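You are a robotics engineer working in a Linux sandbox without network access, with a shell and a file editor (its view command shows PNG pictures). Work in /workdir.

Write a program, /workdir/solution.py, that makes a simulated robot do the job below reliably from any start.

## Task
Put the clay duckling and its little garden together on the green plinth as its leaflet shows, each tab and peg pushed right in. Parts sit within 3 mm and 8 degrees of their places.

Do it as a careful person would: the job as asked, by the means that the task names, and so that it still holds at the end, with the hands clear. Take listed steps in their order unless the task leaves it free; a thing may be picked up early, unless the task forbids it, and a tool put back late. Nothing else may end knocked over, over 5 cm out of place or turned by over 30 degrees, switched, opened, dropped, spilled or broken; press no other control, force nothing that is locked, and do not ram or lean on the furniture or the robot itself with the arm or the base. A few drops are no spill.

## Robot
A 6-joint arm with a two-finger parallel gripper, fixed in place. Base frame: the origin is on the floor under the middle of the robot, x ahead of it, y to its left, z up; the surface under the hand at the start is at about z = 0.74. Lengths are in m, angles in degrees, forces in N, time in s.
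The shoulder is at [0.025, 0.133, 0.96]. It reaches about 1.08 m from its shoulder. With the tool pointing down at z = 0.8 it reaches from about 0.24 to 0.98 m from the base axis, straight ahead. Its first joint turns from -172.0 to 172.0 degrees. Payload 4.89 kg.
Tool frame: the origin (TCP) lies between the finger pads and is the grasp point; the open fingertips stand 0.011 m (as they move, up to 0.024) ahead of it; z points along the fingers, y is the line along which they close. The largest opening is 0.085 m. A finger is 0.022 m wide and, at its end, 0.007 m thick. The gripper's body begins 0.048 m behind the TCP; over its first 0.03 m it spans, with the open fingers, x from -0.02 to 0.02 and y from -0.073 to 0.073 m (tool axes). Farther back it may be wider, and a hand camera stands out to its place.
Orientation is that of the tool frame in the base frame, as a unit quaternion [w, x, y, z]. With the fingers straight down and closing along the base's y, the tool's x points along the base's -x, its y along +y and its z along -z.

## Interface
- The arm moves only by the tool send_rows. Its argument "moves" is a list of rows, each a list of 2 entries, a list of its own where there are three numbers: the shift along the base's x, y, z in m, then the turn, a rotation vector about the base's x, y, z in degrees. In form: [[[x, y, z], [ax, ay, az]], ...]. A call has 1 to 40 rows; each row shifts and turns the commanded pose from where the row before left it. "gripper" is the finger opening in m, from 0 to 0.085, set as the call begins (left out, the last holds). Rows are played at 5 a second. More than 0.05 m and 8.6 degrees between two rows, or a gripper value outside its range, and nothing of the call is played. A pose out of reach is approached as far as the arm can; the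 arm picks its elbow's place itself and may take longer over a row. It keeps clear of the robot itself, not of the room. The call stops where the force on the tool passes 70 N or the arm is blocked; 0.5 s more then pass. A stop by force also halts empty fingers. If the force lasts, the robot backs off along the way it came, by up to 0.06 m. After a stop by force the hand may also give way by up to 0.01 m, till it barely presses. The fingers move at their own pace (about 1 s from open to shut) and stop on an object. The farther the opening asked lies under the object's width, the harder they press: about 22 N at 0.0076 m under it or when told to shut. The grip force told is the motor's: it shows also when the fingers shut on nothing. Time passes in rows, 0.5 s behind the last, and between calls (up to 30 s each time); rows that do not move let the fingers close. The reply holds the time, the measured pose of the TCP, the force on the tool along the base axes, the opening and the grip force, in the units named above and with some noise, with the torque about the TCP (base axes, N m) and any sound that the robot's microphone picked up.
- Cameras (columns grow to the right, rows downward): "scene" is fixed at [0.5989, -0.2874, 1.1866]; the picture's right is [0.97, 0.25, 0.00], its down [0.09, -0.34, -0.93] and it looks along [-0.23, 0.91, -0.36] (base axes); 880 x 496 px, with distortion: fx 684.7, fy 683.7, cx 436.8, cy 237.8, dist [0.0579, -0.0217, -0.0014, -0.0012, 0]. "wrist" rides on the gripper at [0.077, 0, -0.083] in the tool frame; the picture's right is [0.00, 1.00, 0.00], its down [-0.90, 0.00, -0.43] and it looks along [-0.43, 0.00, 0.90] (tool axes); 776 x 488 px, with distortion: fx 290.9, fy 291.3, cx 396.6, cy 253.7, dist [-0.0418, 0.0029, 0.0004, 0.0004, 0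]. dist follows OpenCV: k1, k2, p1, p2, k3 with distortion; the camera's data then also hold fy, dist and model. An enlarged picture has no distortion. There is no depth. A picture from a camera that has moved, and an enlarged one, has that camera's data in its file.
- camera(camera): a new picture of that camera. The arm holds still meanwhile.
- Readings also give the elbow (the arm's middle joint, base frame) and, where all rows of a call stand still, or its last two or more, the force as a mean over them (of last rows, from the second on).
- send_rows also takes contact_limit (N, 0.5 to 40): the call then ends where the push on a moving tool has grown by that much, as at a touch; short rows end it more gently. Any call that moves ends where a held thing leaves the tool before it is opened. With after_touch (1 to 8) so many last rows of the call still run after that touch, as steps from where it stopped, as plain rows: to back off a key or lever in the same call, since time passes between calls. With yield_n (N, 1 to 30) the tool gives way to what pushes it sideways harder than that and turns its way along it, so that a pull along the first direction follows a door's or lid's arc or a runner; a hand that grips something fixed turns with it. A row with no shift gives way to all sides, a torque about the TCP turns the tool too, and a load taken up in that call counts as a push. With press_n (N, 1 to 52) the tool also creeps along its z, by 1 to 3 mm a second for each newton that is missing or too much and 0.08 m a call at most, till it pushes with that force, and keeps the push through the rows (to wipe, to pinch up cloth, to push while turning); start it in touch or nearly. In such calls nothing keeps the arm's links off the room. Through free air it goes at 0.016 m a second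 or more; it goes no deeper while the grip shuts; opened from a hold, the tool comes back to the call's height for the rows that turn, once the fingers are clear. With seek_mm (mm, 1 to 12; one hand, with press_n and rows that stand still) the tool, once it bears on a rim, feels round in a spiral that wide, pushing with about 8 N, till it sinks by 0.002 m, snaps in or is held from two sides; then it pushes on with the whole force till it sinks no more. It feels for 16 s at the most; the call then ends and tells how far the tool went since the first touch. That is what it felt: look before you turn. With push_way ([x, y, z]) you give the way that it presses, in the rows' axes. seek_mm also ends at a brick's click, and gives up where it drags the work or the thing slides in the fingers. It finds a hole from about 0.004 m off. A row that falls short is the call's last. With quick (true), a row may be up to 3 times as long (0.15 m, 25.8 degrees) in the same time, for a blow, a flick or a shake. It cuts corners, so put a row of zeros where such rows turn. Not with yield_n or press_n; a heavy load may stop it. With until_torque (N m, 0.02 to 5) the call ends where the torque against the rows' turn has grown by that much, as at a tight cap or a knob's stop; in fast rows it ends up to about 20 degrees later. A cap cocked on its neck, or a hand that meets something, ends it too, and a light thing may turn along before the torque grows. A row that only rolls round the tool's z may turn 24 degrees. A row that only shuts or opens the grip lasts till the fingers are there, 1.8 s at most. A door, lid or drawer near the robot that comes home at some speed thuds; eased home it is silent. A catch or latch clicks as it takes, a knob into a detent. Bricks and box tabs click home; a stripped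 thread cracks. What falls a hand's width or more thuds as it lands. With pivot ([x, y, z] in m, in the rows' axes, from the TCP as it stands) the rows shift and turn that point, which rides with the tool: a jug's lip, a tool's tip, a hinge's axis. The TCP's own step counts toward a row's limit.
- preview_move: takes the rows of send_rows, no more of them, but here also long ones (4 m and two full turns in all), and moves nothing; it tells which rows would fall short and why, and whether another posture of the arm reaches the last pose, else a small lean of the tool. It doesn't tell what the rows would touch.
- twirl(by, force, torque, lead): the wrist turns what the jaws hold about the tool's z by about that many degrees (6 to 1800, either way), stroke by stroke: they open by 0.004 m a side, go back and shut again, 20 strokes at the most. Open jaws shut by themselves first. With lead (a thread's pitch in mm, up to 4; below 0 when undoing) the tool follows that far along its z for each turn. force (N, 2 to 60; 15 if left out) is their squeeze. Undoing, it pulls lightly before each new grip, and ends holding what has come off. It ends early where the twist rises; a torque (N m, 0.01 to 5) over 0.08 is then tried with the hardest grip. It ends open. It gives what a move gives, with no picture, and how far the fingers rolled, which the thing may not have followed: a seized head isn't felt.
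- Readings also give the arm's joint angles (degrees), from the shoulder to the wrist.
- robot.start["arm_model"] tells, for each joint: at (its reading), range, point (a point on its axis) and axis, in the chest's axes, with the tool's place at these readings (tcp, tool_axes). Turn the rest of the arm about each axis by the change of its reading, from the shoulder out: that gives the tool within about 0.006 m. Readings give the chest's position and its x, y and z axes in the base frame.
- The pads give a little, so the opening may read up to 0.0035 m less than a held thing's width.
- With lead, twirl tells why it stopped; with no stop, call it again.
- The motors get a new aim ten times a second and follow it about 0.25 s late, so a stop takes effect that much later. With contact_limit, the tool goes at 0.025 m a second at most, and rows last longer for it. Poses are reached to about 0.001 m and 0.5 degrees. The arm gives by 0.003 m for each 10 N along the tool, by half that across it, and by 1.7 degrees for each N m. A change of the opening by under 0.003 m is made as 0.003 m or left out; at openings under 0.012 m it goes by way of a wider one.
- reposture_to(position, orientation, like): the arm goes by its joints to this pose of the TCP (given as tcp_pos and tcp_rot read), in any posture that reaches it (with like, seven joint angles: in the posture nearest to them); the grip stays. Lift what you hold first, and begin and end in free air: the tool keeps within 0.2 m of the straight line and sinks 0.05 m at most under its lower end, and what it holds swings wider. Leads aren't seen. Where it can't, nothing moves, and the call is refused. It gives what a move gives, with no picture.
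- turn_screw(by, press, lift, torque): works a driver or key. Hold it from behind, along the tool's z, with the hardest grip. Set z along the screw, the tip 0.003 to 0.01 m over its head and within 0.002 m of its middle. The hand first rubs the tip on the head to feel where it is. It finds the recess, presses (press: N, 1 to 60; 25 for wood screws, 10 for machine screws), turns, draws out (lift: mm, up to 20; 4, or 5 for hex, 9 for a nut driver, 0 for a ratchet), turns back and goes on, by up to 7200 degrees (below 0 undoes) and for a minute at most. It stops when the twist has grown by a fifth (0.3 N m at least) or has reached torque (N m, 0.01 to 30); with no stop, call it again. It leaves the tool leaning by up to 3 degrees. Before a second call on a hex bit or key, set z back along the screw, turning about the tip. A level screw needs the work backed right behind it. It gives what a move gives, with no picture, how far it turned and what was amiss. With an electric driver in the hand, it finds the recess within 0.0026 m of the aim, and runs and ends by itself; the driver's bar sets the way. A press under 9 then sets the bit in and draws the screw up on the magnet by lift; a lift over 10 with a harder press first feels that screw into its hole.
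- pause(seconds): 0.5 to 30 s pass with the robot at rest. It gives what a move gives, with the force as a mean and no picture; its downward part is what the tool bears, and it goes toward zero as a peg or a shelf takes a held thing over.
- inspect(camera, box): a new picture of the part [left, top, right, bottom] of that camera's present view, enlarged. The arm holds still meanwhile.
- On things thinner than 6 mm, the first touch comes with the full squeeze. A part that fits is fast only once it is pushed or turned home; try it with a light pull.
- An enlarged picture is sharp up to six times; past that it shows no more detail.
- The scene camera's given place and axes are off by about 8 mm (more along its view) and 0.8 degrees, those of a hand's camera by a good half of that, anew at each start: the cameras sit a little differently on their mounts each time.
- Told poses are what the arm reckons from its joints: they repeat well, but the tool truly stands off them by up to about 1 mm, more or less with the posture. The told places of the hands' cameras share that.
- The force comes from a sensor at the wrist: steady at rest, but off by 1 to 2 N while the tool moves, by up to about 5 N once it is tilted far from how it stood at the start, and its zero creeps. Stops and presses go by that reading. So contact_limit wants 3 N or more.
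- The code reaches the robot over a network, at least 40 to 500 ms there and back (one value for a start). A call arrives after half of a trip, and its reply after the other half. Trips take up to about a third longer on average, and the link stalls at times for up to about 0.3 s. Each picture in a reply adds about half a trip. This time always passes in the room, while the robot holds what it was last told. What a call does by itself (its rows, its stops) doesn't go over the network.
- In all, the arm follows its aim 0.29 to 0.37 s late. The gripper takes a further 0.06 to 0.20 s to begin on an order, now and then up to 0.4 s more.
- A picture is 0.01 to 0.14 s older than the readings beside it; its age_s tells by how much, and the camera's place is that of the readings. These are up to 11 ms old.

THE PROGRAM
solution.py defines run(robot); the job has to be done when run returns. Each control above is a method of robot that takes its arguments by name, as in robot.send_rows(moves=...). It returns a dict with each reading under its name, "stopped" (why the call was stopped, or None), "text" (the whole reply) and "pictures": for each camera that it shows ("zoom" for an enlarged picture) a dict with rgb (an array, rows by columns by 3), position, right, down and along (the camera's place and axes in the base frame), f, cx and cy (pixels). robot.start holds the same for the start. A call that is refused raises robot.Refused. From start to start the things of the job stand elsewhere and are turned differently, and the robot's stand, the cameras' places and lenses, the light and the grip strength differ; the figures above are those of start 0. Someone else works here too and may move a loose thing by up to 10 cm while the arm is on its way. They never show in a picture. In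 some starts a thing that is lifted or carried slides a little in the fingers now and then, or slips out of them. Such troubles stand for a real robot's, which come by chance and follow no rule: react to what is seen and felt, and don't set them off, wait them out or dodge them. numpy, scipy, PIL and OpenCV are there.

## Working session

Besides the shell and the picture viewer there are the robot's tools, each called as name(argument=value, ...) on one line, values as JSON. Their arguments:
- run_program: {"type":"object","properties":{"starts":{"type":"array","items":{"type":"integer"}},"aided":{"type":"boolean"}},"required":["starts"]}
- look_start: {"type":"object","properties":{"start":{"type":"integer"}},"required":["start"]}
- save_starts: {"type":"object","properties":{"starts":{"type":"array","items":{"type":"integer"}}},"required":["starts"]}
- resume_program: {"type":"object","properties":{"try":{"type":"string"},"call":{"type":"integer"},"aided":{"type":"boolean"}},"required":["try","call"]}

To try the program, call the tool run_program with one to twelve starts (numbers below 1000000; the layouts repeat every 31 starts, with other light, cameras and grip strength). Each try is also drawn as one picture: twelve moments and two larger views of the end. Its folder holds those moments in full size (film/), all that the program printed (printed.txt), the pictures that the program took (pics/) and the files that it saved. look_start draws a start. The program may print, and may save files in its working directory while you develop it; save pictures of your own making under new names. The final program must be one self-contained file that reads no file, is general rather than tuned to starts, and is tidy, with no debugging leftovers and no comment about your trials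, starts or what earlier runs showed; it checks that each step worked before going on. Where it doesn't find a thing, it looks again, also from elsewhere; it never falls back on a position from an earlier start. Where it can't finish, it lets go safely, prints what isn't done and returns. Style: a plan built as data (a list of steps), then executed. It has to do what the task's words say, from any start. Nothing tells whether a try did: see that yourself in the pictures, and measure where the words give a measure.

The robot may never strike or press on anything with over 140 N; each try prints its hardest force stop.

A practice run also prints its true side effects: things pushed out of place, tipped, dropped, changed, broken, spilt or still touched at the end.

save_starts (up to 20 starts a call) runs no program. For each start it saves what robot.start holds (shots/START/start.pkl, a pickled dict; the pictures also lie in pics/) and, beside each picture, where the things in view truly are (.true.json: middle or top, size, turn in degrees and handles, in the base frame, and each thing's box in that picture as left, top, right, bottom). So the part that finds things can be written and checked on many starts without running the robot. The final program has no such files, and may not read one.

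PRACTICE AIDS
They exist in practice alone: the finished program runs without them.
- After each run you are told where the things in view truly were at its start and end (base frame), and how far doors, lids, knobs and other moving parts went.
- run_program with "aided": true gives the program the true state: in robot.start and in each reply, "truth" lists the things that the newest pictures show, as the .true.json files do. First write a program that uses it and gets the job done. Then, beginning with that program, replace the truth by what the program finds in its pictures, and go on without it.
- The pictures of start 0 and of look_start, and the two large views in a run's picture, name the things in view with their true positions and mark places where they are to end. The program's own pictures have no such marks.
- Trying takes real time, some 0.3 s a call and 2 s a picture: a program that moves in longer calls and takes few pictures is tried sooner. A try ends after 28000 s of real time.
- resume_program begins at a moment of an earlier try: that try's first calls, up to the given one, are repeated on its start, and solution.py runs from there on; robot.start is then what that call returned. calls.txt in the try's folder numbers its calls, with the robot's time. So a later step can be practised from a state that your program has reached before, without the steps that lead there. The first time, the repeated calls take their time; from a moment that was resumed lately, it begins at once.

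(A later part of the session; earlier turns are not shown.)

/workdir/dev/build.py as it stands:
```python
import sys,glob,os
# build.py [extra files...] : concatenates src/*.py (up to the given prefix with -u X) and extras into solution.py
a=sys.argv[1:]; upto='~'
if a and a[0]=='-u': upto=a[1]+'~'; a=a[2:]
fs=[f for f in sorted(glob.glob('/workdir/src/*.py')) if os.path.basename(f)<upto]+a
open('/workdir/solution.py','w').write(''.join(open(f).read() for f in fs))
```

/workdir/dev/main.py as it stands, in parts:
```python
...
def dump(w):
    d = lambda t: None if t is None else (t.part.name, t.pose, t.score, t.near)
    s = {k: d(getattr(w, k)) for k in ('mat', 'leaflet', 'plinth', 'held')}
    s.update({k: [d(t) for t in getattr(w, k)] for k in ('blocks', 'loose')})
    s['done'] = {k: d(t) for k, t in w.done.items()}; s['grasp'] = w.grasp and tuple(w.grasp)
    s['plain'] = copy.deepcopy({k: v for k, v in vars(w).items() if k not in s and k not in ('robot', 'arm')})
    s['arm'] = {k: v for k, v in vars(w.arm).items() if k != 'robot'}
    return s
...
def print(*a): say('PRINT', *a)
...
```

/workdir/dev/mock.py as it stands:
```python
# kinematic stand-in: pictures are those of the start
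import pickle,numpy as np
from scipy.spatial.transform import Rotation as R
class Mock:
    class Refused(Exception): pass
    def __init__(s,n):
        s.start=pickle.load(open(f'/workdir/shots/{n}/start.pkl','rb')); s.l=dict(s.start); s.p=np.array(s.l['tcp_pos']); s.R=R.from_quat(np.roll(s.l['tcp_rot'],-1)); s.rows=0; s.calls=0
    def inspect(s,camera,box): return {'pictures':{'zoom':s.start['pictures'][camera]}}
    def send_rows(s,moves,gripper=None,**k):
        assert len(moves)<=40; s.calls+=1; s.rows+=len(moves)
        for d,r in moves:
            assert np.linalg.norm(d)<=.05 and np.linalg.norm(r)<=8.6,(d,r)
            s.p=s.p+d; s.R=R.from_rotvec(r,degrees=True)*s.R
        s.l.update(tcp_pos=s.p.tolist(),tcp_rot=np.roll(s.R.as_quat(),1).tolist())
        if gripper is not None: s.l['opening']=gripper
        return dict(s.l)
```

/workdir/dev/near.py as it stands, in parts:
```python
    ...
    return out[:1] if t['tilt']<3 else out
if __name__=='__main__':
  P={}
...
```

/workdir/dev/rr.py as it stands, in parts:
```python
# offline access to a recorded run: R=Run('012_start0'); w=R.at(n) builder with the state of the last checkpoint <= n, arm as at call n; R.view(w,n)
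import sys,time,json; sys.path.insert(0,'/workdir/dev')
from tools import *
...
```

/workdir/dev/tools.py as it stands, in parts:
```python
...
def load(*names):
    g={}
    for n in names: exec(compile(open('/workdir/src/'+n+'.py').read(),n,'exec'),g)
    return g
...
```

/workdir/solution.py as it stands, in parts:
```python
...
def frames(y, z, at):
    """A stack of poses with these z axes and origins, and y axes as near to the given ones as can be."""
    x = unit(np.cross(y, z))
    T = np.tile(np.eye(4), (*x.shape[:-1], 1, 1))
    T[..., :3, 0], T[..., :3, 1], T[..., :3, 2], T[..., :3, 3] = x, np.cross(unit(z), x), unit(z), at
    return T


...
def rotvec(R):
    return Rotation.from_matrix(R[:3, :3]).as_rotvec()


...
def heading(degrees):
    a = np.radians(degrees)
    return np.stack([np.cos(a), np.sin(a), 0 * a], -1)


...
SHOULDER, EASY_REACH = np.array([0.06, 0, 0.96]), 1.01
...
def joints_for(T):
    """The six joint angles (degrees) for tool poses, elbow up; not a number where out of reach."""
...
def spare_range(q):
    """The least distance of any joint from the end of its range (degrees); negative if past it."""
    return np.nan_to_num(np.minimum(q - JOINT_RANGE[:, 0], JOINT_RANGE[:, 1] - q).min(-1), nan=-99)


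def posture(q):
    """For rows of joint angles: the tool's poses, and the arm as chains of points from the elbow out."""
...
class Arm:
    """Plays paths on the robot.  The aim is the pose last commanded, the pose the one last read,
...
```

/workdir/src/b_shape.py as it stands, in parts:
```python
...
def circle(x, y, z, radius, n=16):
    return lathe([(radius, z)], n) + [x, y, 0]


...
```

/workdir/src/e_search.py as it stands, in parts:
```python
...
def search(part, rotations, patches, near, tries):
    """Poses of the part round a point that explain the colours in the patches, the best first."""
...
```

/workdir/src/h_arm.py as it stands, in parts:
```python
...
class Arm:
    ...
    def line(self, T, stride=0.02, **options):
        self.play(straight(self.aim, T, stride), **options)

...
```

```bash
cd /workdir && python3 - <<'EOF'
import pickle,numpy as np
np.set_printoptions(precision=3,suppress=True,linewidth=200)
for s in (0,3,19,21,50):
    d=pickle.load(open(f'shots/{s}/start.pkl','rb'))
    print(s,{k:v for k,v in d.items() if k not in('pictures','text','arm_model','truth')})
    if s in (0,19):
        m=d['arm_model']
        for k,v in m.items():
            if isinstance(v,list) and isinstance(v[0],dict):
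                for j in v: print('   ',j)
            else: print('  ',k,v)
        print('   scene',d['pictures']['scene']['position'])
EOF
cat /tmp/exp.py | head -60
```

```text
0 {'stopped': None, 't': 0.0, 'tcp_pos': [0.5705, 0.2743, 1.0722], 'tcp_rot': [0.001, 0.0, 1.0, 0.0], 'force': [0.0, 0.0, 0.0], 'wrist_torque': [0.0, 0.0, 0.0], 'opening': 0.0853, 'finger_force': 0.1, 'joint angles': [14.9, 10.4, 0.0, 89.0, 99.5, 90.1, 14.9], 'elbow': [0.1319, 0.0262, 1.3782], 'chest position': [0.0, -0.0, 0.9599], 'chest axes': [[1.0, 0.0, 0.0], [0.0, 1.0, 0.0], [0.0, 0.0, 1.0]]}
   at [14.91, 10.39, 0.0, 88.99, 99.49, 90.08, 14.87]
   range [[-170.0, 170.0], [-95.0, 112.0], [0.0, 0.0], [2.0, 164.0], [-66.0, 273.0], [-170.0, 170.0], [-175.0, 175.0]]
   point [[0.06, 0.0, 0.0], [0.0245, 0.1334, 0.0], [0.0245, 0.1334, 0.0], [0.1323, 0.0265, 0.418], [0.506, 0.126, 0.3541], [0.4733, 0.2487, 0.3541], [0.5702, 0.2744, 0.2543]]
   axis [[0.0, 0.0, 1.0], [-0.2574, 0.9663, 0.0], [0.0, 0.0, 0.0], [-0.2574, 0.9663, 0.0], [0.2574, -0.9663, 0.0], [-0.9663, -0.2574, -0.0019], [0.0022, -0.0008, -1.0]]
   slides [False, False, False, False, False, False, False]
   tcp [0.5705, 0.2743, 0.1123]
   tool_axes [[-1.0, -0.0007, -0.0022], [-0.0007, 1.0, -0.0008], [0.0022, -0.0008, -1.0]]
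   scene [ 0.599 -0.287  1.187]
3 {'stopped': None, 't': 0.0, 'tcp_pos': [0.4929, 0.3464, 0.9859], 'tcp_rot': [0.0, -0.001, 1.0, 0.0], 'force': [0.0, 0.0, 0.0], 'wrist_torque': [0.0, 0.0, 0.0], 'opening': 0.0853, 'finger_force': 0.0, 'joint angles': [24.6, 10.3, 0.0, 102.3, 112.5, 90.0, 24.6], 'elbow': [0.1259, 0.0381, 1.378], 'chest position': [0.0001, -0.0, 0.9601], 'chest axes': [[1.0, 0.0004, 0.0], [-0.0004, 1.0, 0.0], [0.0, 0.0, 1.0]]}
19 {'stopped': None, 't': 0.0, 'tcp_pos': [0.0239, -0.5138, 1.0104], 'tcp_rot': [0.0, 0.0, 1.0, 0.002], 'force': [0.0, 0.0, 0.0], 'wrist_torque': [0.0, 0.0, 0.0], 'opening': 0.0853, 'finger_force': 0.0, 'joint angles': [-109.0, 3.9, 0.0, 105.7, 109.4, 90.1, -109.0], 'elbow': [0.0569, -0.0291, 1.3841], 'chest position': [-0.0001, -0.0001, 0.9601], 'chest axes': [[1.0, 0.0, 0.0], [0.0, 1.0, 0.0], [0.0, 0.0, 1.0]]}
   at [-109.03, 3.88, 0.0, 105.67, 109.4, 90.1, -109.05]
   range [[-170.0, 170.0], [-95.0, 112.0], [0.0, 0.0], [2.0, 164.0], [-66.0, 273.0], [-170.0, 170.0], [-175.0, 175.0]]
   point [[0.06, 0.0, 0.0], [0.1905, -0.045, 0.0], [0.1905, -0.045, 0.0], [0.0572, -0.0295, 0.424], [-0.0632, -0.3787, 0.2928], [0.0568, -0.4201, 0.2928], [0.0242, -0.5143, 0.1925]]
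   axis [[0.0, 0.0, 1.0], [0.9453, -0.3261, 0.0], [0.0, 0.0, 0.0], [0.9453, -0.3261, 0.0], [-0.9453, 0.3261, 0.0], [0.3261, 0.9453, 0.0028], [-0.0007, 0.0032, -1.0]]
   slides [False, False, False, False, False, False, False]
   tcp [0.0241, -0.5139, 0.0505]
   tool_axes [[-1.0, -0.0003, 0.0007], [-0.0003, 1.0, 0.0032], [-0.0007, 0.0032, -1.0]]
   scene [-0.56  -0.158  1.278]
21 {'stopped': None, 't': 0.0, 'tcp_pos': [0.2478, 0.4406, 1.0784], 'tcp_rot': [0.0, 0.0, 1.0, 0.0], 'force': [0.0, 0.0, 0.0], 'wrist_torque': [0.0, 0.0, 0.0], 'opening': 0.0851, 'finger_force': 0.0, 'joint angles': [50.7, -3.7, 0.0, 103.0, 99.4, 90.0, 50.7], 'elbow': [0.0371, -0.017, 1.384], 'chest position': [-0.0002, 0.0, 0.9599], 'chest axes': [[1.0, 0.0, 0.0], [0.0, 1.0, 0.0], [0.0, 0.0, 1.0]]}
50 {'stopped': None, 't': 0.0, 'tcp_pos': [-0.3003, -0.4727, 1.1724], 'tcp_rot': [0.0, 0.0, 1.0, 0.0], 'force': [0.0, 0.0, 0.0], 'wrist_torque': [0.0, 0.0, 0.0], 'opening': 0.0853, 'finger_force': 0.0, 'joint angles': [-140.3, 55.1, 0.0, 2.3, 237.4, -90.0, 39.7], 'elbow': [-0.2041, -0.2281, 1.2028], 'chest position': [-0.0001, 0.0, 0.9601], 'chest axes': [[1.0, -0.0004, 0.0], [0.0004, 1.0, 0.0], [0.0, 0.0, 1.0]]}

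def run(robot):
    import pickle,time
    a=Arm(robot); q0=joints_for(a.pose); rng=np.random.default_rng(1); out=[]; sg=np.sign(q0[0]) if abs(q0[0])>20 else 1; t0=time.time()
    sg=-1 if robot.start['tcp_pos'][1]<0 else 1
    while len(out)<700 and time.time()-t0<400:
        ang=sg*rng.uniform(15,100); r=rng.uniform(.38,.95); p=np.r_[heading(ang)[:2]*r,rng.uniform(.75,1.0)]
        lean=rng.uniform(0,80); z=-Z*np.cos(np.radians(lean))+heading(rng.uniform(0,360))*np.sin(np.radians(lean))
        T=frames(heading(rng.uniform(0,360)),z,p); q=joints_for(T)
        if not spare_range(q)>0: continue
        qs=np.linspace(q0,q,41); P=posture(qs)[0]; P[0]=a.pose
        rows=[[(b-c)[:3,3].tolist(),np.degrees(rotvec(b[:3,:3]@c[:3,:3].T)).tolist()] for c,b in zip(P,P[1:])]
        try: x=robot.preview_move(moves=rows)
        except robot.Refused as e: x={'text':'REF '+str(e)}
        out.append((qs,dict(x)))
    pickle.dump(out,open('prev.pkl','wb')); print(len(out),time.time()-t0)
```

```bash
cd /workdir && ls runs/014_start1 runs/014_start9; python3 - <<'EOF'
import pickle,numpy as np,re,collections
np.set_printoptions(precision=0,suppress=True,linewidth=200)
for d in ('014_start1','014_start9'):
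    out=pickle.load(open(f'runs/{d}/prev.pkl','rb'))
    print(d,len(out),out[0][0][0],'pan range',min(q[-1][0] for q,_ in out),max(q[-1][0] for q,_ in out))
    c=collections.Counter(re.sub(r'[-\d.]+','#',x['text'])[:150] for _,x in out)
    for k,v in c.most_common(8): print('  ',v,k)
    bad=[(q,x) for q,x in out if 'short' in x['text'] and 'no row' not in x['text'].lower()]
    for q,x in sorted(bad,key=lambda b:b[0][-1][0])[:25]: print('    ',q[-1],x['text'][:150].replace('\n',' '))
EOF
```

```text
runs/014_start1:
calls.txt
film
film.png
pics
prev.pkl
printed.txt
solution.py

runs/014_start9:
calls.txt
film
film.png
pics
prev.pkl
printed.txt
solution.py
014_start1 700 [-99.   7. 104. 111.  90. -99.] pan range -146.7726690075674 -9.8694789651368
   628 every row is in reach
   6 would fall short: row #, #, #, #, #, #, #, #, #, #, #, #, #, #, #, #, #, #, #, #, # (row #: the arm would meet the robot's body; short by # m and # de
   4 would fall short: row #, #, #, #, #, #, #, #, #, #, #, #, #, #, #, #, #, # (row #: the arm would meet the robot's body; short by # m and # degrees; no
   4 would fall short: row #, #, #, #, #, #, # (row #: the arm would meet the robot's body; short by # m and # degrees; no clear posture reaches the last p
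   4 would fall short: row #, #, #, #, #, #, #, #, #, #, #, #, # (row #: the arm would meet the robot's body; short by # m and # degrees; no clear posture 
   4 would fall short: row #, #, #, #, #, #, #, #, #, #, #, #, #, #, #, #, #, #, #, #, #, # (row #: the arm would meet the robot's body; short by # m and #
   3 would fall short: row #, #, #, #, #, #, #, #, #, #, #, #, #, # (row #: the arm would meet the robot's body; short by # m and # degrees; no clear postu
   3 would fall short: row #, #, #, #, # (row #: the arm would meet the robot's body; short by # m and # degrees; no clear posture reaches the last pose fr
     [-147.   -2.  132.   84.   38.   38.] would fall short: row 14, 15, 16, 17, 18, 19, 20, 21, 22, 23, 24, 25, 26, 27, 28, 29, 30, 31, 32, 33, 34, 35, 36, 37, 38, 39, 40 (row 14: the arm woul
     [-140.    5.  134.  160.   45.  100.] would fall short: row 16, 17, 18, 19, 20, 21, 22, 23, 24, 25, 26, 27, 28, 29, 30, 31, 32, 33, 34, 35, 36, 37, 38, 39, 40 (row 16: the arm would meet t
     [-137.    3.  134.  116.   33.  129.] would fall short: row 17, 18, 19, 20, 21, 22, 23, 24, 25, 26, 27, 28, 29, 30, 31, 32, 33, 34, 35, 36, 37, 38, 39, 40 (row 17: the arm would meet the r
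     [-136.   28.  138.  137.   33. -122.] would fall short: row 16, 17, 18, 19, 20, 21, 22, 23, 24, 25, 26, 27, 28, 29, 30, 31 (row 16: the arm would meet the robot's body; short by 0.007 m an
     [-133.    9.  153.  153.   29. -148.] would fall short: row 19, 20, 21, 22, 23, 24, 25, 26, 27, 36, 37, 38, 39, 40 (row 19: the arm would meet the robot's body; short by 0.004 m and 1.0 de
     [-133.   39.   82.   54.   66.   85.] would fall short: row 13, 14, 15, 16, 17, 18, 19, 20, 21, 22, 23, 24, 25, 26, 27, 28, 29, 30, 31, 32, 33, 34, 35, 36, 37, 38, 39, 40 (row 13: the arm 
     [-132.   11.  147.  127.   18.   23.] would fall short: row 20, 21, 22, 23, 24, 25, 26, 27, 28, 29, 30, 31, 32, 33, 34, 35, 36, 37, 38, 39, 40 (row 20: the arm would meet the robot's body;
     [-132.    2.  135.   67.   36.    8.] would fall short: row 20, 21, 22, 23, 24, 25, 26, 27, 28, 29, 30, 31, 32, 33, 34, 35, 36, 37, 38, 39, 40 (row 20: the arm would meet the robot's body;
     [-132.   41.  101.  151.   34.   80.] would fall short: row 13, 14, 15, 16, 17, 18, 19, 20, 21, 22, 23, 24, 25, 26, 27, 28, 29, 30, 31, 32, 33, 34, 35, 36, 37, 38, 39, 40 (row 13: the arm 
     [-130.   -2.  116.  111.   67.  -59.] would fall short: row 21, 22, 23, 24, 25, 26, 27, 28, 29, 30, 31, 32, 33, 34, 35, 36, 37, 38, 39, 40 (row 21: the arm would meet the robot's body; sho
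     [-130.   44.   98.   91.   47. -131.] would fall short: row 13, 14, 15, 16, 17, 18, 19, 20, 21, 22, 23, 24, 25, 26, 27, 28, 29, 30, 31, 32, 33, 34, 35, 36, 37, 38, 39, 40 (row 13: the arm 
     [-130.   34.  143.  140.   22.   47.] would fall short: row 16, 17, 18, 19, 20, 21, 22, 23, 24, 25, 26, 27, 28, 29, 30, 31, 32, 33, 34, 35, 36, 37, 38, 39, 40 (row 16: the arm would meet t
     [-129.   -6.  150.  193.   80.  -12.] would fall short: row 19, 20, 21, 22, 23, 24, 25, 26, 27, 28, 29, 30, 31, 32, 33, 34, 35, 36, 37, 38, 39, 40 (row 19: the arm would meet the robot's b
     [-129.   19.  110.  147.   55.  -67.] would fall short: row 21, 22, 23, 24, 25, 26, 27, 28, 29, 30, 31, 32, 33, 34, 35, 36, 37, 38, 39, 40 (row 21: the arm would meet the robot's body; sho
     [-128.   24.  123.  111.   71. -122.] would fall short: row 19, 20, 21, 22, 23, 24, 25, 26, 27, 28, 29, 30, 31, 32, 33, 34, 35, 36, 37, 38, 39, 40 (row 19: the arm would meet the robot's b
     [-128.   10.  113.   71.   60.   42.] would fall short: row 23, 24, 25, 26, 27, 28, 29, 30, 31, 32, 33, 34, 35, 36, 37, 38, 39, 40 (row 23: the arm would meet the robot's body; short by 0.
     [-128.   35.   84.   95.   61.  136.] would fall short: row 15, 16, 17, 18, 19, 20, 21, 22, 23, 24, 25, 26, 27, 28, 29, 30, 31, 32, 33, 34, 35, 36, 37, 38, 39, 40 (row 15: the arm would me
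     [-127.   15.   98.   66.   70.   53.] would fall short: row 23, 24, 25, 26, 27, 28, 29, 30, 31, 32, 33, 34, 35, 36, 37, 38, 39, 40 (row 23: the arm would meet the robot's body; short by 0.
     [-127.   23.  119.  149.   44.  -75.] would fall short: row 20, 21, 22, 23, 24, 25, 26, 27, 28, 29, 30, 31, 32, 33, 34, 35, 36, 37, 38, 39, 40 (row 20: the arm would meet the robot's body;
     [-126.   24.  112.  172.   42.   46.] would fall short: row 20, 21, 22, 23, 24, 25, 26, 27, 28, 29, 30, 31, 32, 33, 34, 35, 36, 37, 38, 39, 40 (row 20: the arm would meet the robot's body;
     [-126.   22.  109.   74.   31.  -70.] would fall short: row 25, 26, 27, 28, 29, 30, 31, 32, 33, 34, 35, 36, 37, 38, 39, 40 (row 25: the arm would meet the robot's body; short by 0.001 m an
     [-126.   20.  111.   95.   79. -161.] would fall short: row 22, 23, 24, 25, 26, 27, 28, 29, 30, 31, 32, 33, 34, 35, 36, 37, 38, 39, 40 (row 22: the arm would meet the robot's body; short b
     [-125.   57.   52.   81.   26.  -88.] would fall short: row 23, 24, 25, 26, 27, 28, 29, 30, 31, 32, 33, 34, 35, 36, 37, 38, 39, 40 (row 23: the arm would meet the robot's body; short by 0.
     [-123.   -5.  128.  127.   93. -162.] would fall short: row 27, 28, 29, 30, 31, 32, 33, 34, 35, 36, 37, 38, 39, 40 (row 27: the arm would meet the robot's body; short by 0.006 m and 1.0 de
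     [-123.   40.   83.  121.   52.  -43.] would fall short: row 17, 18, 19, 20, 21, 22, 23, 24, 25, 26, 27, 28, 29, 30, 31, 32, 33, 34, 35, 36, 37, 38, 39, 40 (row 17: the arm would meet the r
014_start9 700 [ 28. -16. 112.  96.  90.  28.] pan range -40.90021303254465 115.36889328322658
   689 every row is in reach
   3 would fall short: row #, #, #, #, #, # (row #: the arm would meet the robot's body; short by # m and # degrees; no clear posture reaches the last pose
   2 would fall short: row # (row #: the arm would meet the robot's body; short by # m and # degrees; no clear posture reaches the last pose from here; it 
   2 would fall short: row #, #, # (row #: the arm would meet the robot's body; short by # m and # degrees; no clear posture reaches the last pose from her
   1 would fall short: row #, #, #, # (row #: the arm would meet the robot's body; short by # m and # degrees; no clear posture reaches the last pose from 
   1 would fall short: row #, #, #, #, #, #, #, #, # (row #: the arm would meet the robot's body; short by # m and # degrees; no clear posture reaches the 
   1 would fall short: row #, #, #, #, #, # (row #: the arm would meet the robot's body; short by # m and # degrees; another posture of the arm reaches the
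   1 would fall short: row #, #, #, #, # (row #: the arm would meet the robot's body; short by # m and # degrees; no clear posture reaches the last pose fr
     [ 30.  53. 155. 257.  56. -52.] would fall short: row 40 (row 40: the arm would meet the robot's body; short by 0.007 m and 2.0 degrees; no clear posture reaches the last pose from h
     [ 34.  77.  50. 174. 152.  58.] would fall short: row 37, 38, 39, 40 (row 37: the arm would meet the robot's body; short by 0.003 m and 1.0 degrees; no clear posture reaches the last
     [ 35. -24. 141. 113.  53.  25.] would fall short: row 35, 36, 37, 38, 39, 40 (row 35: the arm would meet the robot's body; short by 0.006 m and 1.0 degrees; no clear posture reaches 
     [ 38.  53.  52. 105. 148.  52.] would fall short: row 40 (row 40: the arm would meet the robot's body; short by 0.009 m and 1.0 degrees; no clear posture reaches the last pose from h
     [ 47.  56.  74. 187. 158.  35.] would fall short: row 38, 39, 40 (row 38: the arm would meet the robot's body; short by 0.005 m and 1.0 degrees; no clear posture reaches the last pos
     [  56.   45.   97.  160.  156. -149.] would fall short: row 35, 36, 37, 38, 39, 40 (row 35: the arm would meet the robot's body; short by 0.008 m and 5.0 degrees; no clear posture reaches 
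     [ 56.  73.  57. 173. 154.  43.] would fall short: row 36, 37, 38, 39, 40 (row 36: the arm would meet the robot's body; short by 0.01 m and 1.0 degrees; no clear posture reaches the l
     [  96.   30.  100.   87.  158. -145.] would fall short: row 35, 36, 37, 38, 39, 40 (row 35: the arm would meet the robot's body; short by 0.013 m and 6.0 degrees; no clear posture reaches 
     [  99.   38.  105.  168.  156. -145.] would fall short: row 35, 36, 37, 38, 39, 40 (row 35: the arm would meet the robot's body; short by 0.011 m and 4.0 degrees; another posture of the ar
     [105.  55.  68. 153. 150.  53.] would fall short: row 38, 39, 40 (row 38: the arm would meet the robot's body; short by 0.026 m and 2.0 degrees; no clear posture reaches the last pos
     [109.  51. 102. 159. 161.  79.] would fall short: row 32, 33, 34, 35, 36, 37, 38, 39, 40 (row 32: the arm would meet the robot's body; short by 0.01 m and 1.0 degrees; no clear postu
```

save_starts(starts=[81,112,143,174,205,236,267,298,329,360,63,94,125,71,102,133,52,83,114,145])

```text
shots/81: start.pkl, pics/000_scene.true.json, pics/000_wrist.true.json
shots/112: start.pkl, pics/000_scene.true.json, pics/000_wrist.true.json
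shots/143: start.pkl, pics/000_scene.true.json, pics/000_wrist.true.json
shots/174: start.pkl, pics/000_scene.true.json, pics/000_wrist.true.json
shots/205: start.pkl, pics/000_scene.true.json, pics/000_wrist.true.json
shots/236: start.pkl, pics/000_scene.true.json, pics/000_wrist.true.json
shots/267: start.pkl, pics/000_scene.true.json, pics/000_wrist.true.json
shots/298: start.pkl, pics/000_scene.true.json, pics/000_wrist.true.json
shots/329: start.pkl, pics/000_scene.true.json, pics/000_wrist.true.json
shots/360: start.pkl, pics/000_scene.true.json, pics/000_wrist.true.json
shots/63: start.pkl, pics/000_scene.true.json, pics/000_wrist.true.json
shots/94: start.pkl, pics/000_scene.true.json, pics/000_wrist.true.json
shots/125: start.pkl, pics/000_scene.true.json, pics/000_wrist.true.json
shots/71: start.pkl, pics/000_scene.true.json, pics/000_wrist.true.json
shots/102: start.pkl, pics/000_scene.true.json, pics/000_wrist.true.json
shots/133: start.pkl, pics/000_scene.true.json, pics/000_wrist.true.json
shots/52: start.pkl, pics/000_scene.true.json, pics/000_wrist.true.json
shots/83: start.pkl, pics/000_scene.true.json, pics/000_wrist.true.json
shots/114: start.pkl, pics/000_scene.true.json, pics/000_wrist.true.json
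shots/145: start.pkl, pics/000_scene.true.json, pics/000_wrist.true.json
```

```bash
cd /workdir && cat > /tmp/s.py <<'EOF'
import pickle,numpy as np,glob,os,json,sys
np.set_printoptions(precision=2,suppress=True,linewidth=200)
ss=sorted((int(os.path.basename(d)) for d in glob.glob('/workdir/shots/*')),key=lambda s:(s%31,s))
if len(sys.argv)>1: ss=[s for s in ss if s>=int(sys.argv[1])]
for s in ss:
    d=pickle.load(open(f'/workdir/shots/{s}/start.pkl','rb'))
    t=json.load(open(f'/workdir/shots/{s}/pics/000_scene.true.json'))
    t=t if isinstance(t,list) else t.get('things',t)
    pl=[x for x in t if 'plinth' in x['name']]
    print(s%31,s,np.round(d['joint angles']).astype(int).tolist(),np.array(d['tcp_pos']),'cam',np.array(d['pictures']['scene']['position']),'plinth',np.array(pl[0].get('centre',pl[0].get('middle')))[:2] if pl else None)
EOF
python3 /tmp/s.py
python3 - <<'EOF'
import pickle,numpy as np,re
np.set_printoptions(precision=0,suppress=True,linewidth=200)
out=pickle.load(open('/workdir/runs/014_start1/prev.pkl','rb'))
rows=[]
for q,x in out:
    m=re.search(r'\(row (\d+)',x['text'])
    if m and q[-1][0]<-100: rows.append(q[int(m[1])])
rows=np.array(sorted(rows,key=lambda q:q[1])); print(rows[:,:3].T)
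ok=np.array(sorted([q[-1] for q,x in out if 'every' in x['text'] and q[-1][0]<-106],key=lambda q:q[1])); print(ok[:,:3].T)
EOF
```

```text
0 0 [15, 10, 0, 89, 100, 90, 15] [0.57 0.27 1.07] cam [ 0.6  -0.29  1.19] plinth [0.46 0.58]
1 1 [-99, 7, 0, 104, 111, 90, -99] [ 0.11 -0.53  1.  ] cam [-0.29 -0.79  1.12] plinth [ 0.45 -0.55]
1 63 [-21, -25, 0, 129, 104, 90, -21] [0.39 0.02 1.01] cam [-0.31 -0.71  1.21] plinth [ 0.45 -0.55]
1 94 [-29, -10, 0, 121, 111, 90, -29] [ 0.47 -0.07  0.99] cam [-0.18 -0.9   1.17] plinth [ 0.45 -0.55]
1 125 [-18, -27, 0, 119, 92, 90, -18] [0.39 0.04 1.08] cam [-0.62 -0.96  1.27] plinth [ 0.45 -0.55]
2 2 [40, -4, 0, 116, 112, 90, 40] [0.31 0.38 0.99] cam [ 0.73 -0.5   1.2 ] plinth [0.52 0.62]
3 3 [25, 10, 0, 102, 112, 90, 25] [0.49 0.35 0.99] cam [ 0.64 -0.51  1.37] plinth [0.45 0.63]
4 4 [59, 16, 0, 91, 107, 90, 59] [0.25 0.57 1.01] cam [ 0.72 -0.22  1.19] plinth [0.52 0.56]
5 5 [84, -10, 0, 127, 116, 90, 84] [-0.03  0.39  0.96] cam [ 0.6  -0.34  1.23] plinth [0.52 0.57]
6 6 [80, 11, 0, 101, 112, 90, 80] [0.02 0.56 0.99] cam [ 0.38 -0.29  1.28] plinth [0.47 0.58]
7 7 [58, -9, 0, 110, 101, 90, 57] [0.17 0.42 1.06] cam [ 0.62 -0.32  1.15] plinth [0.56 0.53]
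8 8 [72, -12, 0, 128, 116, 90, 72] [0.04 0.39 0.96] cam [ 1.01 -0.52  1.33] plinth [0.68 0.46]
9 9 [28, -16, 0, 112, 96, 90, 28] [0.33 0.29 1.08] cam [ 0.29 -0.36  1.05] plinth [0.45 0.56]
9 71 [87, 0, 0, 111, 111, 90, 87] [-0.05  0.47  1.  ] cam [ 0.39 -0.34  1.14] plinth [0.45 0.56]
9 102 [0, 1, 0, 104, 105, 90, 0] [0.54 0.13 1.04] cam [ 0.86 -0.26  1.12] plinth [0.45 0.56]
9 133 [24, 13, 0, 92, 105, 90, 24] [0.53 0.35 1.03] cam [ 0.33 -0.35  1.08] plinth [0.45 0.56]
10 10 [78, -12, 0, 127, 116, 90, 78] [0.01 0.39 0.96] cam [ 0.5  -0.38  1.09] plinth [0.53 0.53]
11 11 [60, 9, 0, 89, 98, 90, 60] [0.22 0.55 1.09] cam [ 0.45 -0.26  1.13] plinth [0.47 0.55]
12 12 [52, -5, 0, 116, 111, 90, 52] [0.22 0.42 1.  ] cam [ 0.74 -0.17  1.09] plinth [0.47 0.56]
13 13 [-92, 4, 0, 104, 108, 90, -92] [ 0.18 -0.51  1.02] cam [-0.33 -0.42  1.15] plinth [ 0.46 -0.38]
14 14 [30, -4, 0, 118, 113, 90, 30] [0.36 0.33 0.99] cam [ 0.91 -0.27  1.1 ] plinth [0.55 0.45]
15 15 [78, -1, 0, 112, 111, 90, 78] [0.03 0.47 1.  ] cam [ 0.8  -0.27  1.13] plinth [0.58 0.6 ]
19 19 [-109, 4, 0, 106, 109, 90, -109] [ 0.02 -0.51  1.01] cam [-0.56 -0.16  1.28] plinth [ 0.05 -0.7 ]
19 50 [-140, 55, 0, 2, 237, -90, 40] [-0.3  -0.47  1.17] cam [-0.79 -0.31  1.13] plinth [ 0.05 -0.7 ]
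19 81 [-20, -31, 0, 123, 92, 90, -21] [0.36 0.03 1.07] cam [-0.79 -0.28  1.26] plinth [ 0.05 -0.7 ]
19 112 [-111, 42, 0, 49, 90, 90, -111] [-0.09 -0.77  1.04] cam [-0.65 -0.22  1.15] plinth [ 0.05 -0.7 ]
19 143 [-74, 4, 0, 104, 108, 90, -74] [ 0.33 -0.45  1.02] cam [-0.97 -0.08  1.18] plinth [ 0.05 -0.7 ]
19 174 [-59, -8, 0, 119, 111, 90, -60] [ 0.38 -0.28  1.  ] cam [-0.72 -0.45  1.12] plinth [ 0.05 -0.7 ]
19 205 [-62, 5, 0, 104, 109, 90, -62] [ 0.41 -0.39  1.02] cam [-0.7  -0.48  1.22] plinth [ 0.05 -0.7 ]
19 236 [-110, 42, 0, 44, 86, 90, -110] [-0.07 -0.77  1.07] cam [-0.57 -0.09  1.14] plinth [ 0.05 -0.7 ]
19 267 [-67, 3, 0, 108, 111, 90, -67] [ 0.38 -0.4   1.  ] cam [-0.49 -0.03  1.23] plinth [ 0.05 -0.7 ]
19 298 [-82, 12, 0, 90, 102, 90, -82] [ 0.27 -0.55  1.05] cam [-0.62 -0.26  1.27] plinth [ 0.05 -0.7 ]
19 329 [-80, -1, 0, 110, 110, 90, -80] [ 0.27 -0.43  1.01] cam [-0.63 -0.29  1.27] plinth [ 0.05 -0.7 ]
19 360 [-20, -31, 0, 123, 92, 90, -21] [0.36 0.03 1.07] cam [-0.83 -0.29  1.11] plinth [ 0.05 -0.7 ]
21 21 [51, -4, 0, 103, 99, 90, 51] [0.25 0.44 1.08] cam [ 0.28 -0.57  1.11] plinth [0.71 0.18]
21 52 [23, -16, 0, 121, 106, 90, 23] [0.34 0.26 1.02] cam [-0.08 -0.6   1.39] plinth [0.71 0.18]
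21 83 [-12, 2, 0, 108, 110, 90, -12] [0.56 0.03 1.01] cam [ 0.18 -0.36  1.09] plinth [0.71 0.18]
21 114 [-14, 0, 0, 104, 104, 90, -14] [0.56 0.01 1.05] cam [ 0.39 -0.46  1.21] plinth [0.71 0.18]
21 145 [10, -8, 0, 113, 105, 90, 10] [0.45 0.21 1.04] cam [ 0.37 -0.48  1.13] plinth [0.71 0.18]
[[-107. -108. -110. -110. -115. -112. -113. -112. -116. -115. -116. -116. -115. -116. -115. -116. -115. -116. -115. -115. -115. -115. -115. -115. -114. -115. -113. -113. -114. -113. -111. -111.
  -111. -111. -116. -110. -111. -110. -110. -110. -110. -110. -111. -109. -110. -110. -109. -109. -109. -109. -109. -109. -109. -109. -109. -110. -113. -109. -113. -114.]
 [ -11.  -10.   -3.   -1.   -1.    1.    1.    2.    2.    3.    4.    5.    5.    6.    8.    8.    9.    9.    9.   11.   11.   12.   12.   14.   14.   15.   15.   15.   15.   15.   16.   16.
    17.   17.   17.   17.   17.   17.   17.   18.   18.   18.   18.   18.   18.   19.   19.   19.   20.   20.   21.   21.   22.   23.   23.   24.   26.   26.   33.   36.]
 [ 125.  122.  125.  129.  120.  128.  126.  129.  110.  109.  114.  119.  117.  116.  127.  129.  109.  125.  114.  103.  117.  102.  101.  107.  108.  126.  111.  113.  117.  108.  106.  103.
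   112.  109.  107.  103.  106.   96.  100.  103.   97.   96.  119.  100.  103.  100.   94.  102.   93.   91.   95.  115.  119.  112.  104.   94.  133.  138.   69.   74.]]
[[-107. -123. -113. -107. -107. -109. -106. -107. -108. -108. -110. -108. -112. -114. -107. -115. -113. -108. -116. -113. -116. -106. -118. -116. -109. -121. -112. -110. -107. -110. -109. -106.
  -115. -112. -113. -109. -120. -107. -111. -112. -116.]
 [ -12.    0.    4.   16.   20.   24.   26.   27.   28.   32.   32.   34.   36.   38.   39.   40.   42.   43.   43.   43.   44.   46.   48.   49.   50.   51.   51.   51.   52.   52.   53.   53.
    54.   57.   65.   66.   67.   68.   68.   68.   81.]
 [ 154.  128.  121.  105.  117.   99.   99.   93.  118.  100.  103.   82.   81.   83.   89.   69.   96.   90.   88.   88.   77.   56.   62.   86.   78.   58.   60.   42.   66.  114.   78.   40.
    40.   78.   45.   42.   40.   45.   42.   18.   27.]]
```

```bash
cd /workdir && python3 - <<'EOF'
from PIL import Image
fs=[f'shots/{s}/pics/000_scene.png' for s in (50,143,112,125,360,52)]
W=Image.new('RGB',(1500,3*423))
for k,f in enumerate(fs): W.paste(Image.open(f).convert('RGB').resize((750,423)),((k%2)*750,(k//2)*423))
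W.save('/tmp/a.png')
EOF
```

```text
(no output)
```

View /tmp/a.png

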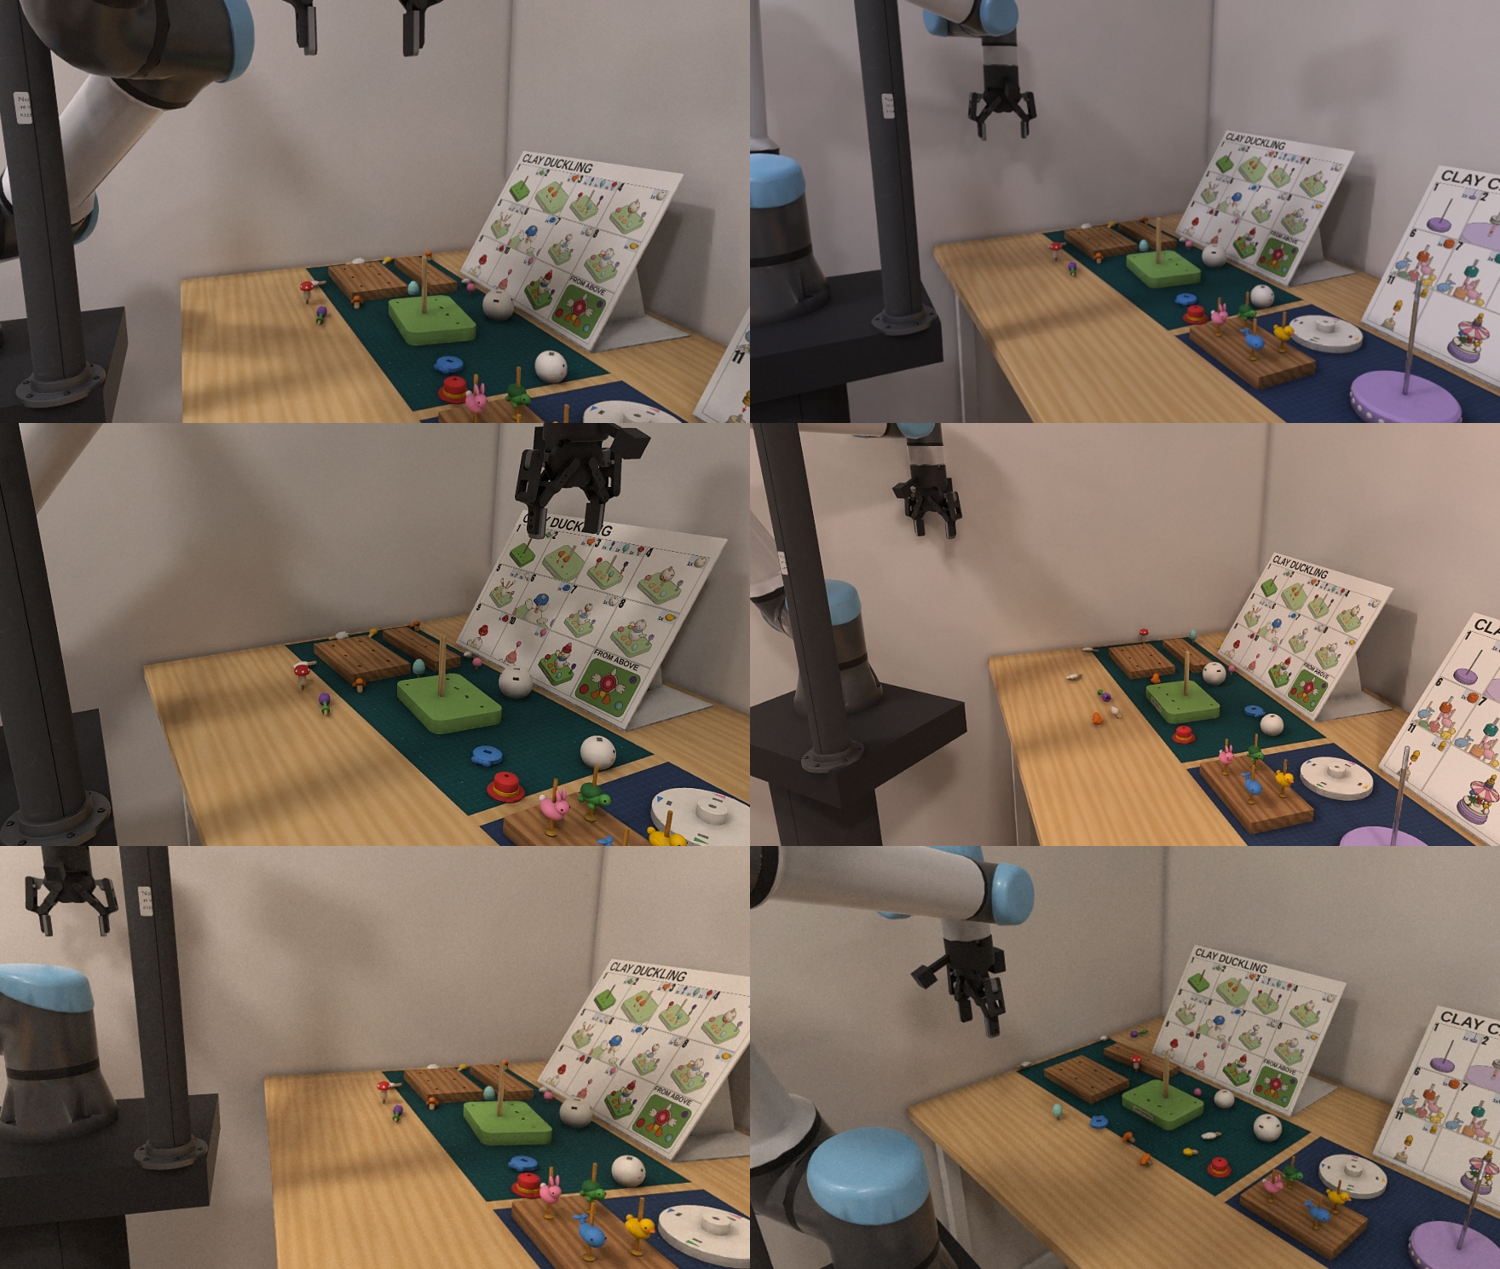

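```bash
cd /workdir && cp solution.py old/solution_021.py && cat > /tmp/exp2.py <<'EOF'

def run(robot):
    import pickle,time,re
    a=Arm(robot); q0=joints_for(a.pose); rng=np.random.default_rng(int(abs(q0[0]))); out=[]; t0=time.time()
    def probe(q,lo,hi):
        q1=np.r_[-92,q0[1:]]; q2=np.r_[-92,q[1:]]
        qs=np.vstack([np.linspace(q0,q1,3),np.linspace(q1,q2,13)[1:],np.linspace(np.r_[lo,q[1:]],np.r_[hi,q[1:]],26)])
        P=posture(qs)[0]; P[0]=a.pose
        rows=[[(b-c)[:3,3].tolist(),np.degrees(rotvec(b[:3,:3]@c[:3,:3].T)).tolist()] for c,b in zip(P,P[1:])]
        try: x=robot.preview_move(moves=rows)['text']
        except robot.Refused as e: x='REF '+str(e)
        m=re.search(r'\(row (\d+)',x); k=int(m[1]) if m else None
        return qs,k,x
    while len(out)<500 and time.time()-t0<500:
        r=rng.uniform(.36,1.0); p=np.r_[SHOULDER[:2]+heading(-95)[:2]*r,rng.uniform(.75,1.12)]
        lean=rng.uniform(0,75); z=-Z*np.cos(np.radians(lean))+heading(rng.uniform(0,360))*np.sin(np.radians(lean))
        T=frames(heading(rng.uniform(0,360)),z,p); q=joints_for(T)
        if np.isnan(q).any(): continue
        q[0]=-92
        if not spare_range(q)>-8 or abs(q[5])>160: continue
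        qs,k,x=probe(q,-96,-146)
        if k is not None and k>15: qs,k,x=probe(q,qs[k][0]+4,qs[k][0]-1)
        out.append((qs,k,x))
    pickle.dump(out,open('prev.pkl','wb')); print(len(out),time.time()-t0)
EOF
python3 dev/build.py -u h /tmp/exp2.py && tail -3 solution.py
```

```text
        if k is not None and k>15: qs,k,x=probe(q,qs[k][0]+4,qs[k][0]-1)
        out.append((qs,k,x))
    pickle.dump(out,open('prev.pkl','wb')); print(len(out),time.time()-t0)
```

run_program(starts=[19,298], aided=true)

```text
start 19: the program ran to its end; ended at 110 s after 707 calls; force stops 0; side effects: none; picture: runs/024_start19/film.png
truly, at the start (base frame, m): green plinth middle [0.053, -0.7, 0.802], turned -7.0 degrees; duckling foot middle [0.175, -0.607, 0.748], turned 70.0 degrees; duckling foot middle [0.413, -0.858, 0.748], turned 85.0 degrees; clay toadstool middle [0.22, -0.522, 0.762], turned 107.0 degrees; clay tulip middle [0.131, -0.526, 0.747], turned 70.0 degrees; egg ornament middle [0.166, -0.717, 0.76], turned 17.0 degrees; duckling body middle [0.043, -0.827, 0.763], turned 49.0 degrees; duckling wing middle [0.311, -0.559, 0.747], turned 154.0 degrees; duckling wing middle [0.436, -0.683, 0.746], turned -3.0 degrees; duckling tail middle [0.217, -0.86, 0.746], turned -155.0 degrees; bow collar middle [-0.101, -0.66, 0.745], turned -152.0 degrees; duckling head middle [-0.174, -0.779, 0.758], turned -41.0 degrees; duckling beak middle [0.422, -0.756, 0.745], turned 39.0 degrees; duckling hat middle [-0.173, -0.634, 0.751], turned -169.0 degrees; hat bobble middle [0.16, -0.837, 0.752], turned 126.0 degrees; carousel bunny middle [-0.273, -0.608, 0.786], turned 180.0 degrees
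truly, at the end (base frame, m): green plinth middle [0.053, -0.7, 0.802], turned -7.0 degrees; duckling foot middle [0.175, -0.607, 0.748], turned 70.0 degrees; duckling foot middle [0.413, -0.858, 0.748], turned 85.0 degrees; clay toadstool middle [0.22, -0.522, 0.762], turned 107.0 degrees; clay tulip middle [0.131, -0.526, 0.747], turned 70.0 degrees; egg ornament middle [0.166, -0.717, 0.76], turned 17.0 degrees; duckling body middle [0.043, -0.827, 0.763], turned 49.0 degrees; duckling wing middle [0.311, -0.559, 0.747], turned 154.0 degrees; duckling wing middle [0.436, -0.683, 0.746], turned -3.0 degrees; duckling tail middle [0.217, -0.86, 0.746], turned -155.0 degrees; bow collar middle [-0.101, -0.66, 0.745], turned -152.0 degrees; duckling head middle [-0.174, -0.779, 0.758], turned -41.0 degrees; duckling beak middle [0.422, -0.756, 0.745], turned 39.0 degrees; duckling hat middle [-0.173, -0.634, 0.751], turned -169.0 degrees; hat bobble middle [0.16, -0.837, 0.752], turned 126.0 degrees; carousel bunny middle [-0.273, -0.608, 0.786], turned 180.0 degrees
392 500.05454111099243

start 298: the program ran to its end; ended at 181 s after 586 calls; force stops 0; side effects: none; picture: runs/024_start298/film.png
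truly, at the start (base frame, m): green plinth middle [0.053, -0.7, 0.802], turned -7.0 degrees; duckling foot middle [0.175, -0.607, 0.748], turned 70.0 degrees; duckling foot middle [0.413, -0.858, 0.748], turned 85.0 degrees; clay toadstool middle [0.22, -0.522, 0.762], turned 107.0 degrees; clay tulip middle [0.131, -0.526, 0.747], turned 70.0 degrees; egg ornament middle [0.166, -0.717, 0.76], turned 17.0 degrees; duckling body middle [0.043, -0.827, 0.763], turned 49.0 degrees; duckling wing middle [0.311, -0.559, 0.747], turned 154.0 degrees; duckling wing middle [0.436, -0.683, 0.746], turned -3.0 degrees; duckling tail middle [0.217, -0.86, 0.746], turned -155.0 degrees; bow collar middle [-0.101, -0.66, 0.745], turned -152.0 degrees; duckling head middle [-0.174, -0.779, 0.758], turned -41.0 degrees; duckling beak middle [0.422, -0.756, 0.745], turned 39.0 degrees; duckling hat middle [-0.173, -0.634, 0.751], turned -169.0 degrees; hat bobble middle [0.16, -0.837, 0.752], turned 126.0 degrees; slotted drying block middle [0.29, -0.662, 0.75], turned -180.0 degrees
truly, at the end (base frame, m): green plinth middle [0.053, -0.7, 0.802], turned -7.0 degrees; duckling foot middle [0.175, -0.607, 0.748], turned 70.0 degrees; duckling foot middle [0.413, -0.858, 0.748], turned 85.0 degrees; clay toadstool middle [0.22, -0.522, 0.762], turned 107.0 degrees; clay tulip middle [0.131, -0.526, 0.747], turned 70.0 degrees; egg ornament middle [0.166, -0.717, 0.76], turned 17.0 degrees; duckling body middle [0.043, -0.827, 0.763], turned 49.0 degrees; duckling wing middle [0.311, -0.559, 0.747], turned 154.0 degrees; duckling wing middle [0.436, -0.683, 0.746], turned -3.0 degrees; duckling tail middle [0.217, -0.86, 0.746], turned -155.0 degrees; bow collar middle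 [-0.101, -0.66, 0.745], turned -152.0 degrees; duckling head middle [-0.174, -0.779, 0.758], turned -41.0 degrees; duckling beak middle [0.422, -0.756, 0.745], turned 39.0 degrees; duckling hat middle [-0.173, -0.634, 0.751], turned -169.0 degrees; hat bobble middle [0.16, -0.837, 0.752], turned 126.0 degrees; slotted drying block middle [0.29, -0.662, 0.75], turned -180.0 degrees
326 501.28559494018555
```

```bash
cd /workdir && cat > /tmp/m.py <<'EOF'
import sys; sys.path.insert(0,'/workdir/dev')
from rr import *
import pickle,re,collections
np.set_printoptions(precision=1,suppress=True,linewidth=200)
hit,free,early=[],[],[]
for d in ('024_start19','024_start298'):
    for qs,k,x in pickle.load(open(f'/workdir/runs/{d}/prev.pkl','rb')):
        if k is None: free.append(qs[-1]) if qs[-1][0]<-140 else None
        elif k>15: hit.append(qs[k])
        else: early.append((qs[k],k,x[x.index('(row'):][:90]))
hit,free=np.array(hit),np.array(free)
if __name__=='__main__':
    print(len(hit),len(free),len(early)); 
    for e in early[:12]: print(*e)
    import cv2
    im=np.full((700,1300,3),255,np.uint8)
    for l in range(-20,101,10): cv2.line(im,(int((l+25)*10),0),(int((l+25)*10),700),(220,220,220)); cv2.putText(im,str(l),(int((l+25)*10),690),0,.5,(0,0,0))
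    for p in range(-145,-95,5): cv2.line(im,(0,int((-95-p)*13)),(1300,int((-95-p)*13)),(220,220,220)); cv2.putText(im,str(p),(2,int((-95-p)*13)),0,.5,(0,0,0))
    for q in hit: c=int(np.clip(q[2]/150,0,1)*255); cv2.circle(im,(int((q[1]+25)*10),int((-95-q[0])*13)),4,(255-c,0,c),-1)
    for q in free: cv2.circle(im,(int((q[1]+25)*10),int((-95-q[0])*13)),3,(0,160,0),-1)
    cv2.imwrite('/tmp/a.png',im)
EOF
python3 /tmp/m.py
```

```text
566 141 11
[-92.   22.  108.2 155.9 149.6  37.1] 14 (row 14: the arm would meet the robot's body; short by 0.003 m and 3.0 degrees; no clear p
[-132.    50.9   38.6  124.4   75.5  -54.2] 15 (row 15: the arm would meet the robot's body; short by 0.281 m and 17.0 degrees; another p
[-128.    50.2   26.5   72.7   89.4  157.6] 15 (row 15: the arm would meet the robot's body; short by 0.16 m and 12.0 degrees; no clear p
[-130.    50.6   51.9  104.6   91.8  -36. ] 15 (row 15: the arm would meet the robot's body; short by 0.149 m and 11.0 degrees; no clear 
[-128.    50.4   20.3   69.8   90.9   32.3] 15 (row 15: the arm would meet the robot's body; short by 0.172 m and 13.0 degrees; no clear 
[-92.   47.4 114.3 185.1 149.6  61.6] 14 (row 14: the arm would meet the robot's body; short by 0.005 m and 4.0 degrees; no clear p
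[-128.    50.7   33.9   97.2   62.9  -60.4] 15 (row 15: the arm would meet the robot's body; short by 0.169 m and 11.0 degrees; no clear 
[-130.    50.3   66.1  121.7   88.3  103.3] 15 (row 15: the arm would meet the robot's body; short by 0.108 m and 8.0 degrees; no clear p
[-130.    50.7   49.4   89.6   85.8 -127. ] 15 (row 15: the arm would meet the robot's body; short by 0.138 m and 10.0 degrees; no clear 
[-130.    50.2   69.2  117.7   97.2  -15. ] 15 (row 15: the arm would meet the robot's body; short by 0.078 m and 5.0 degrees; no clear p
[-128.    50.4   29.6   11.1   88.4 -116.9] 15 (row 15: the arm would meet the robot's body; short by 0.054 m and 6.0 degrees; no clear p
```

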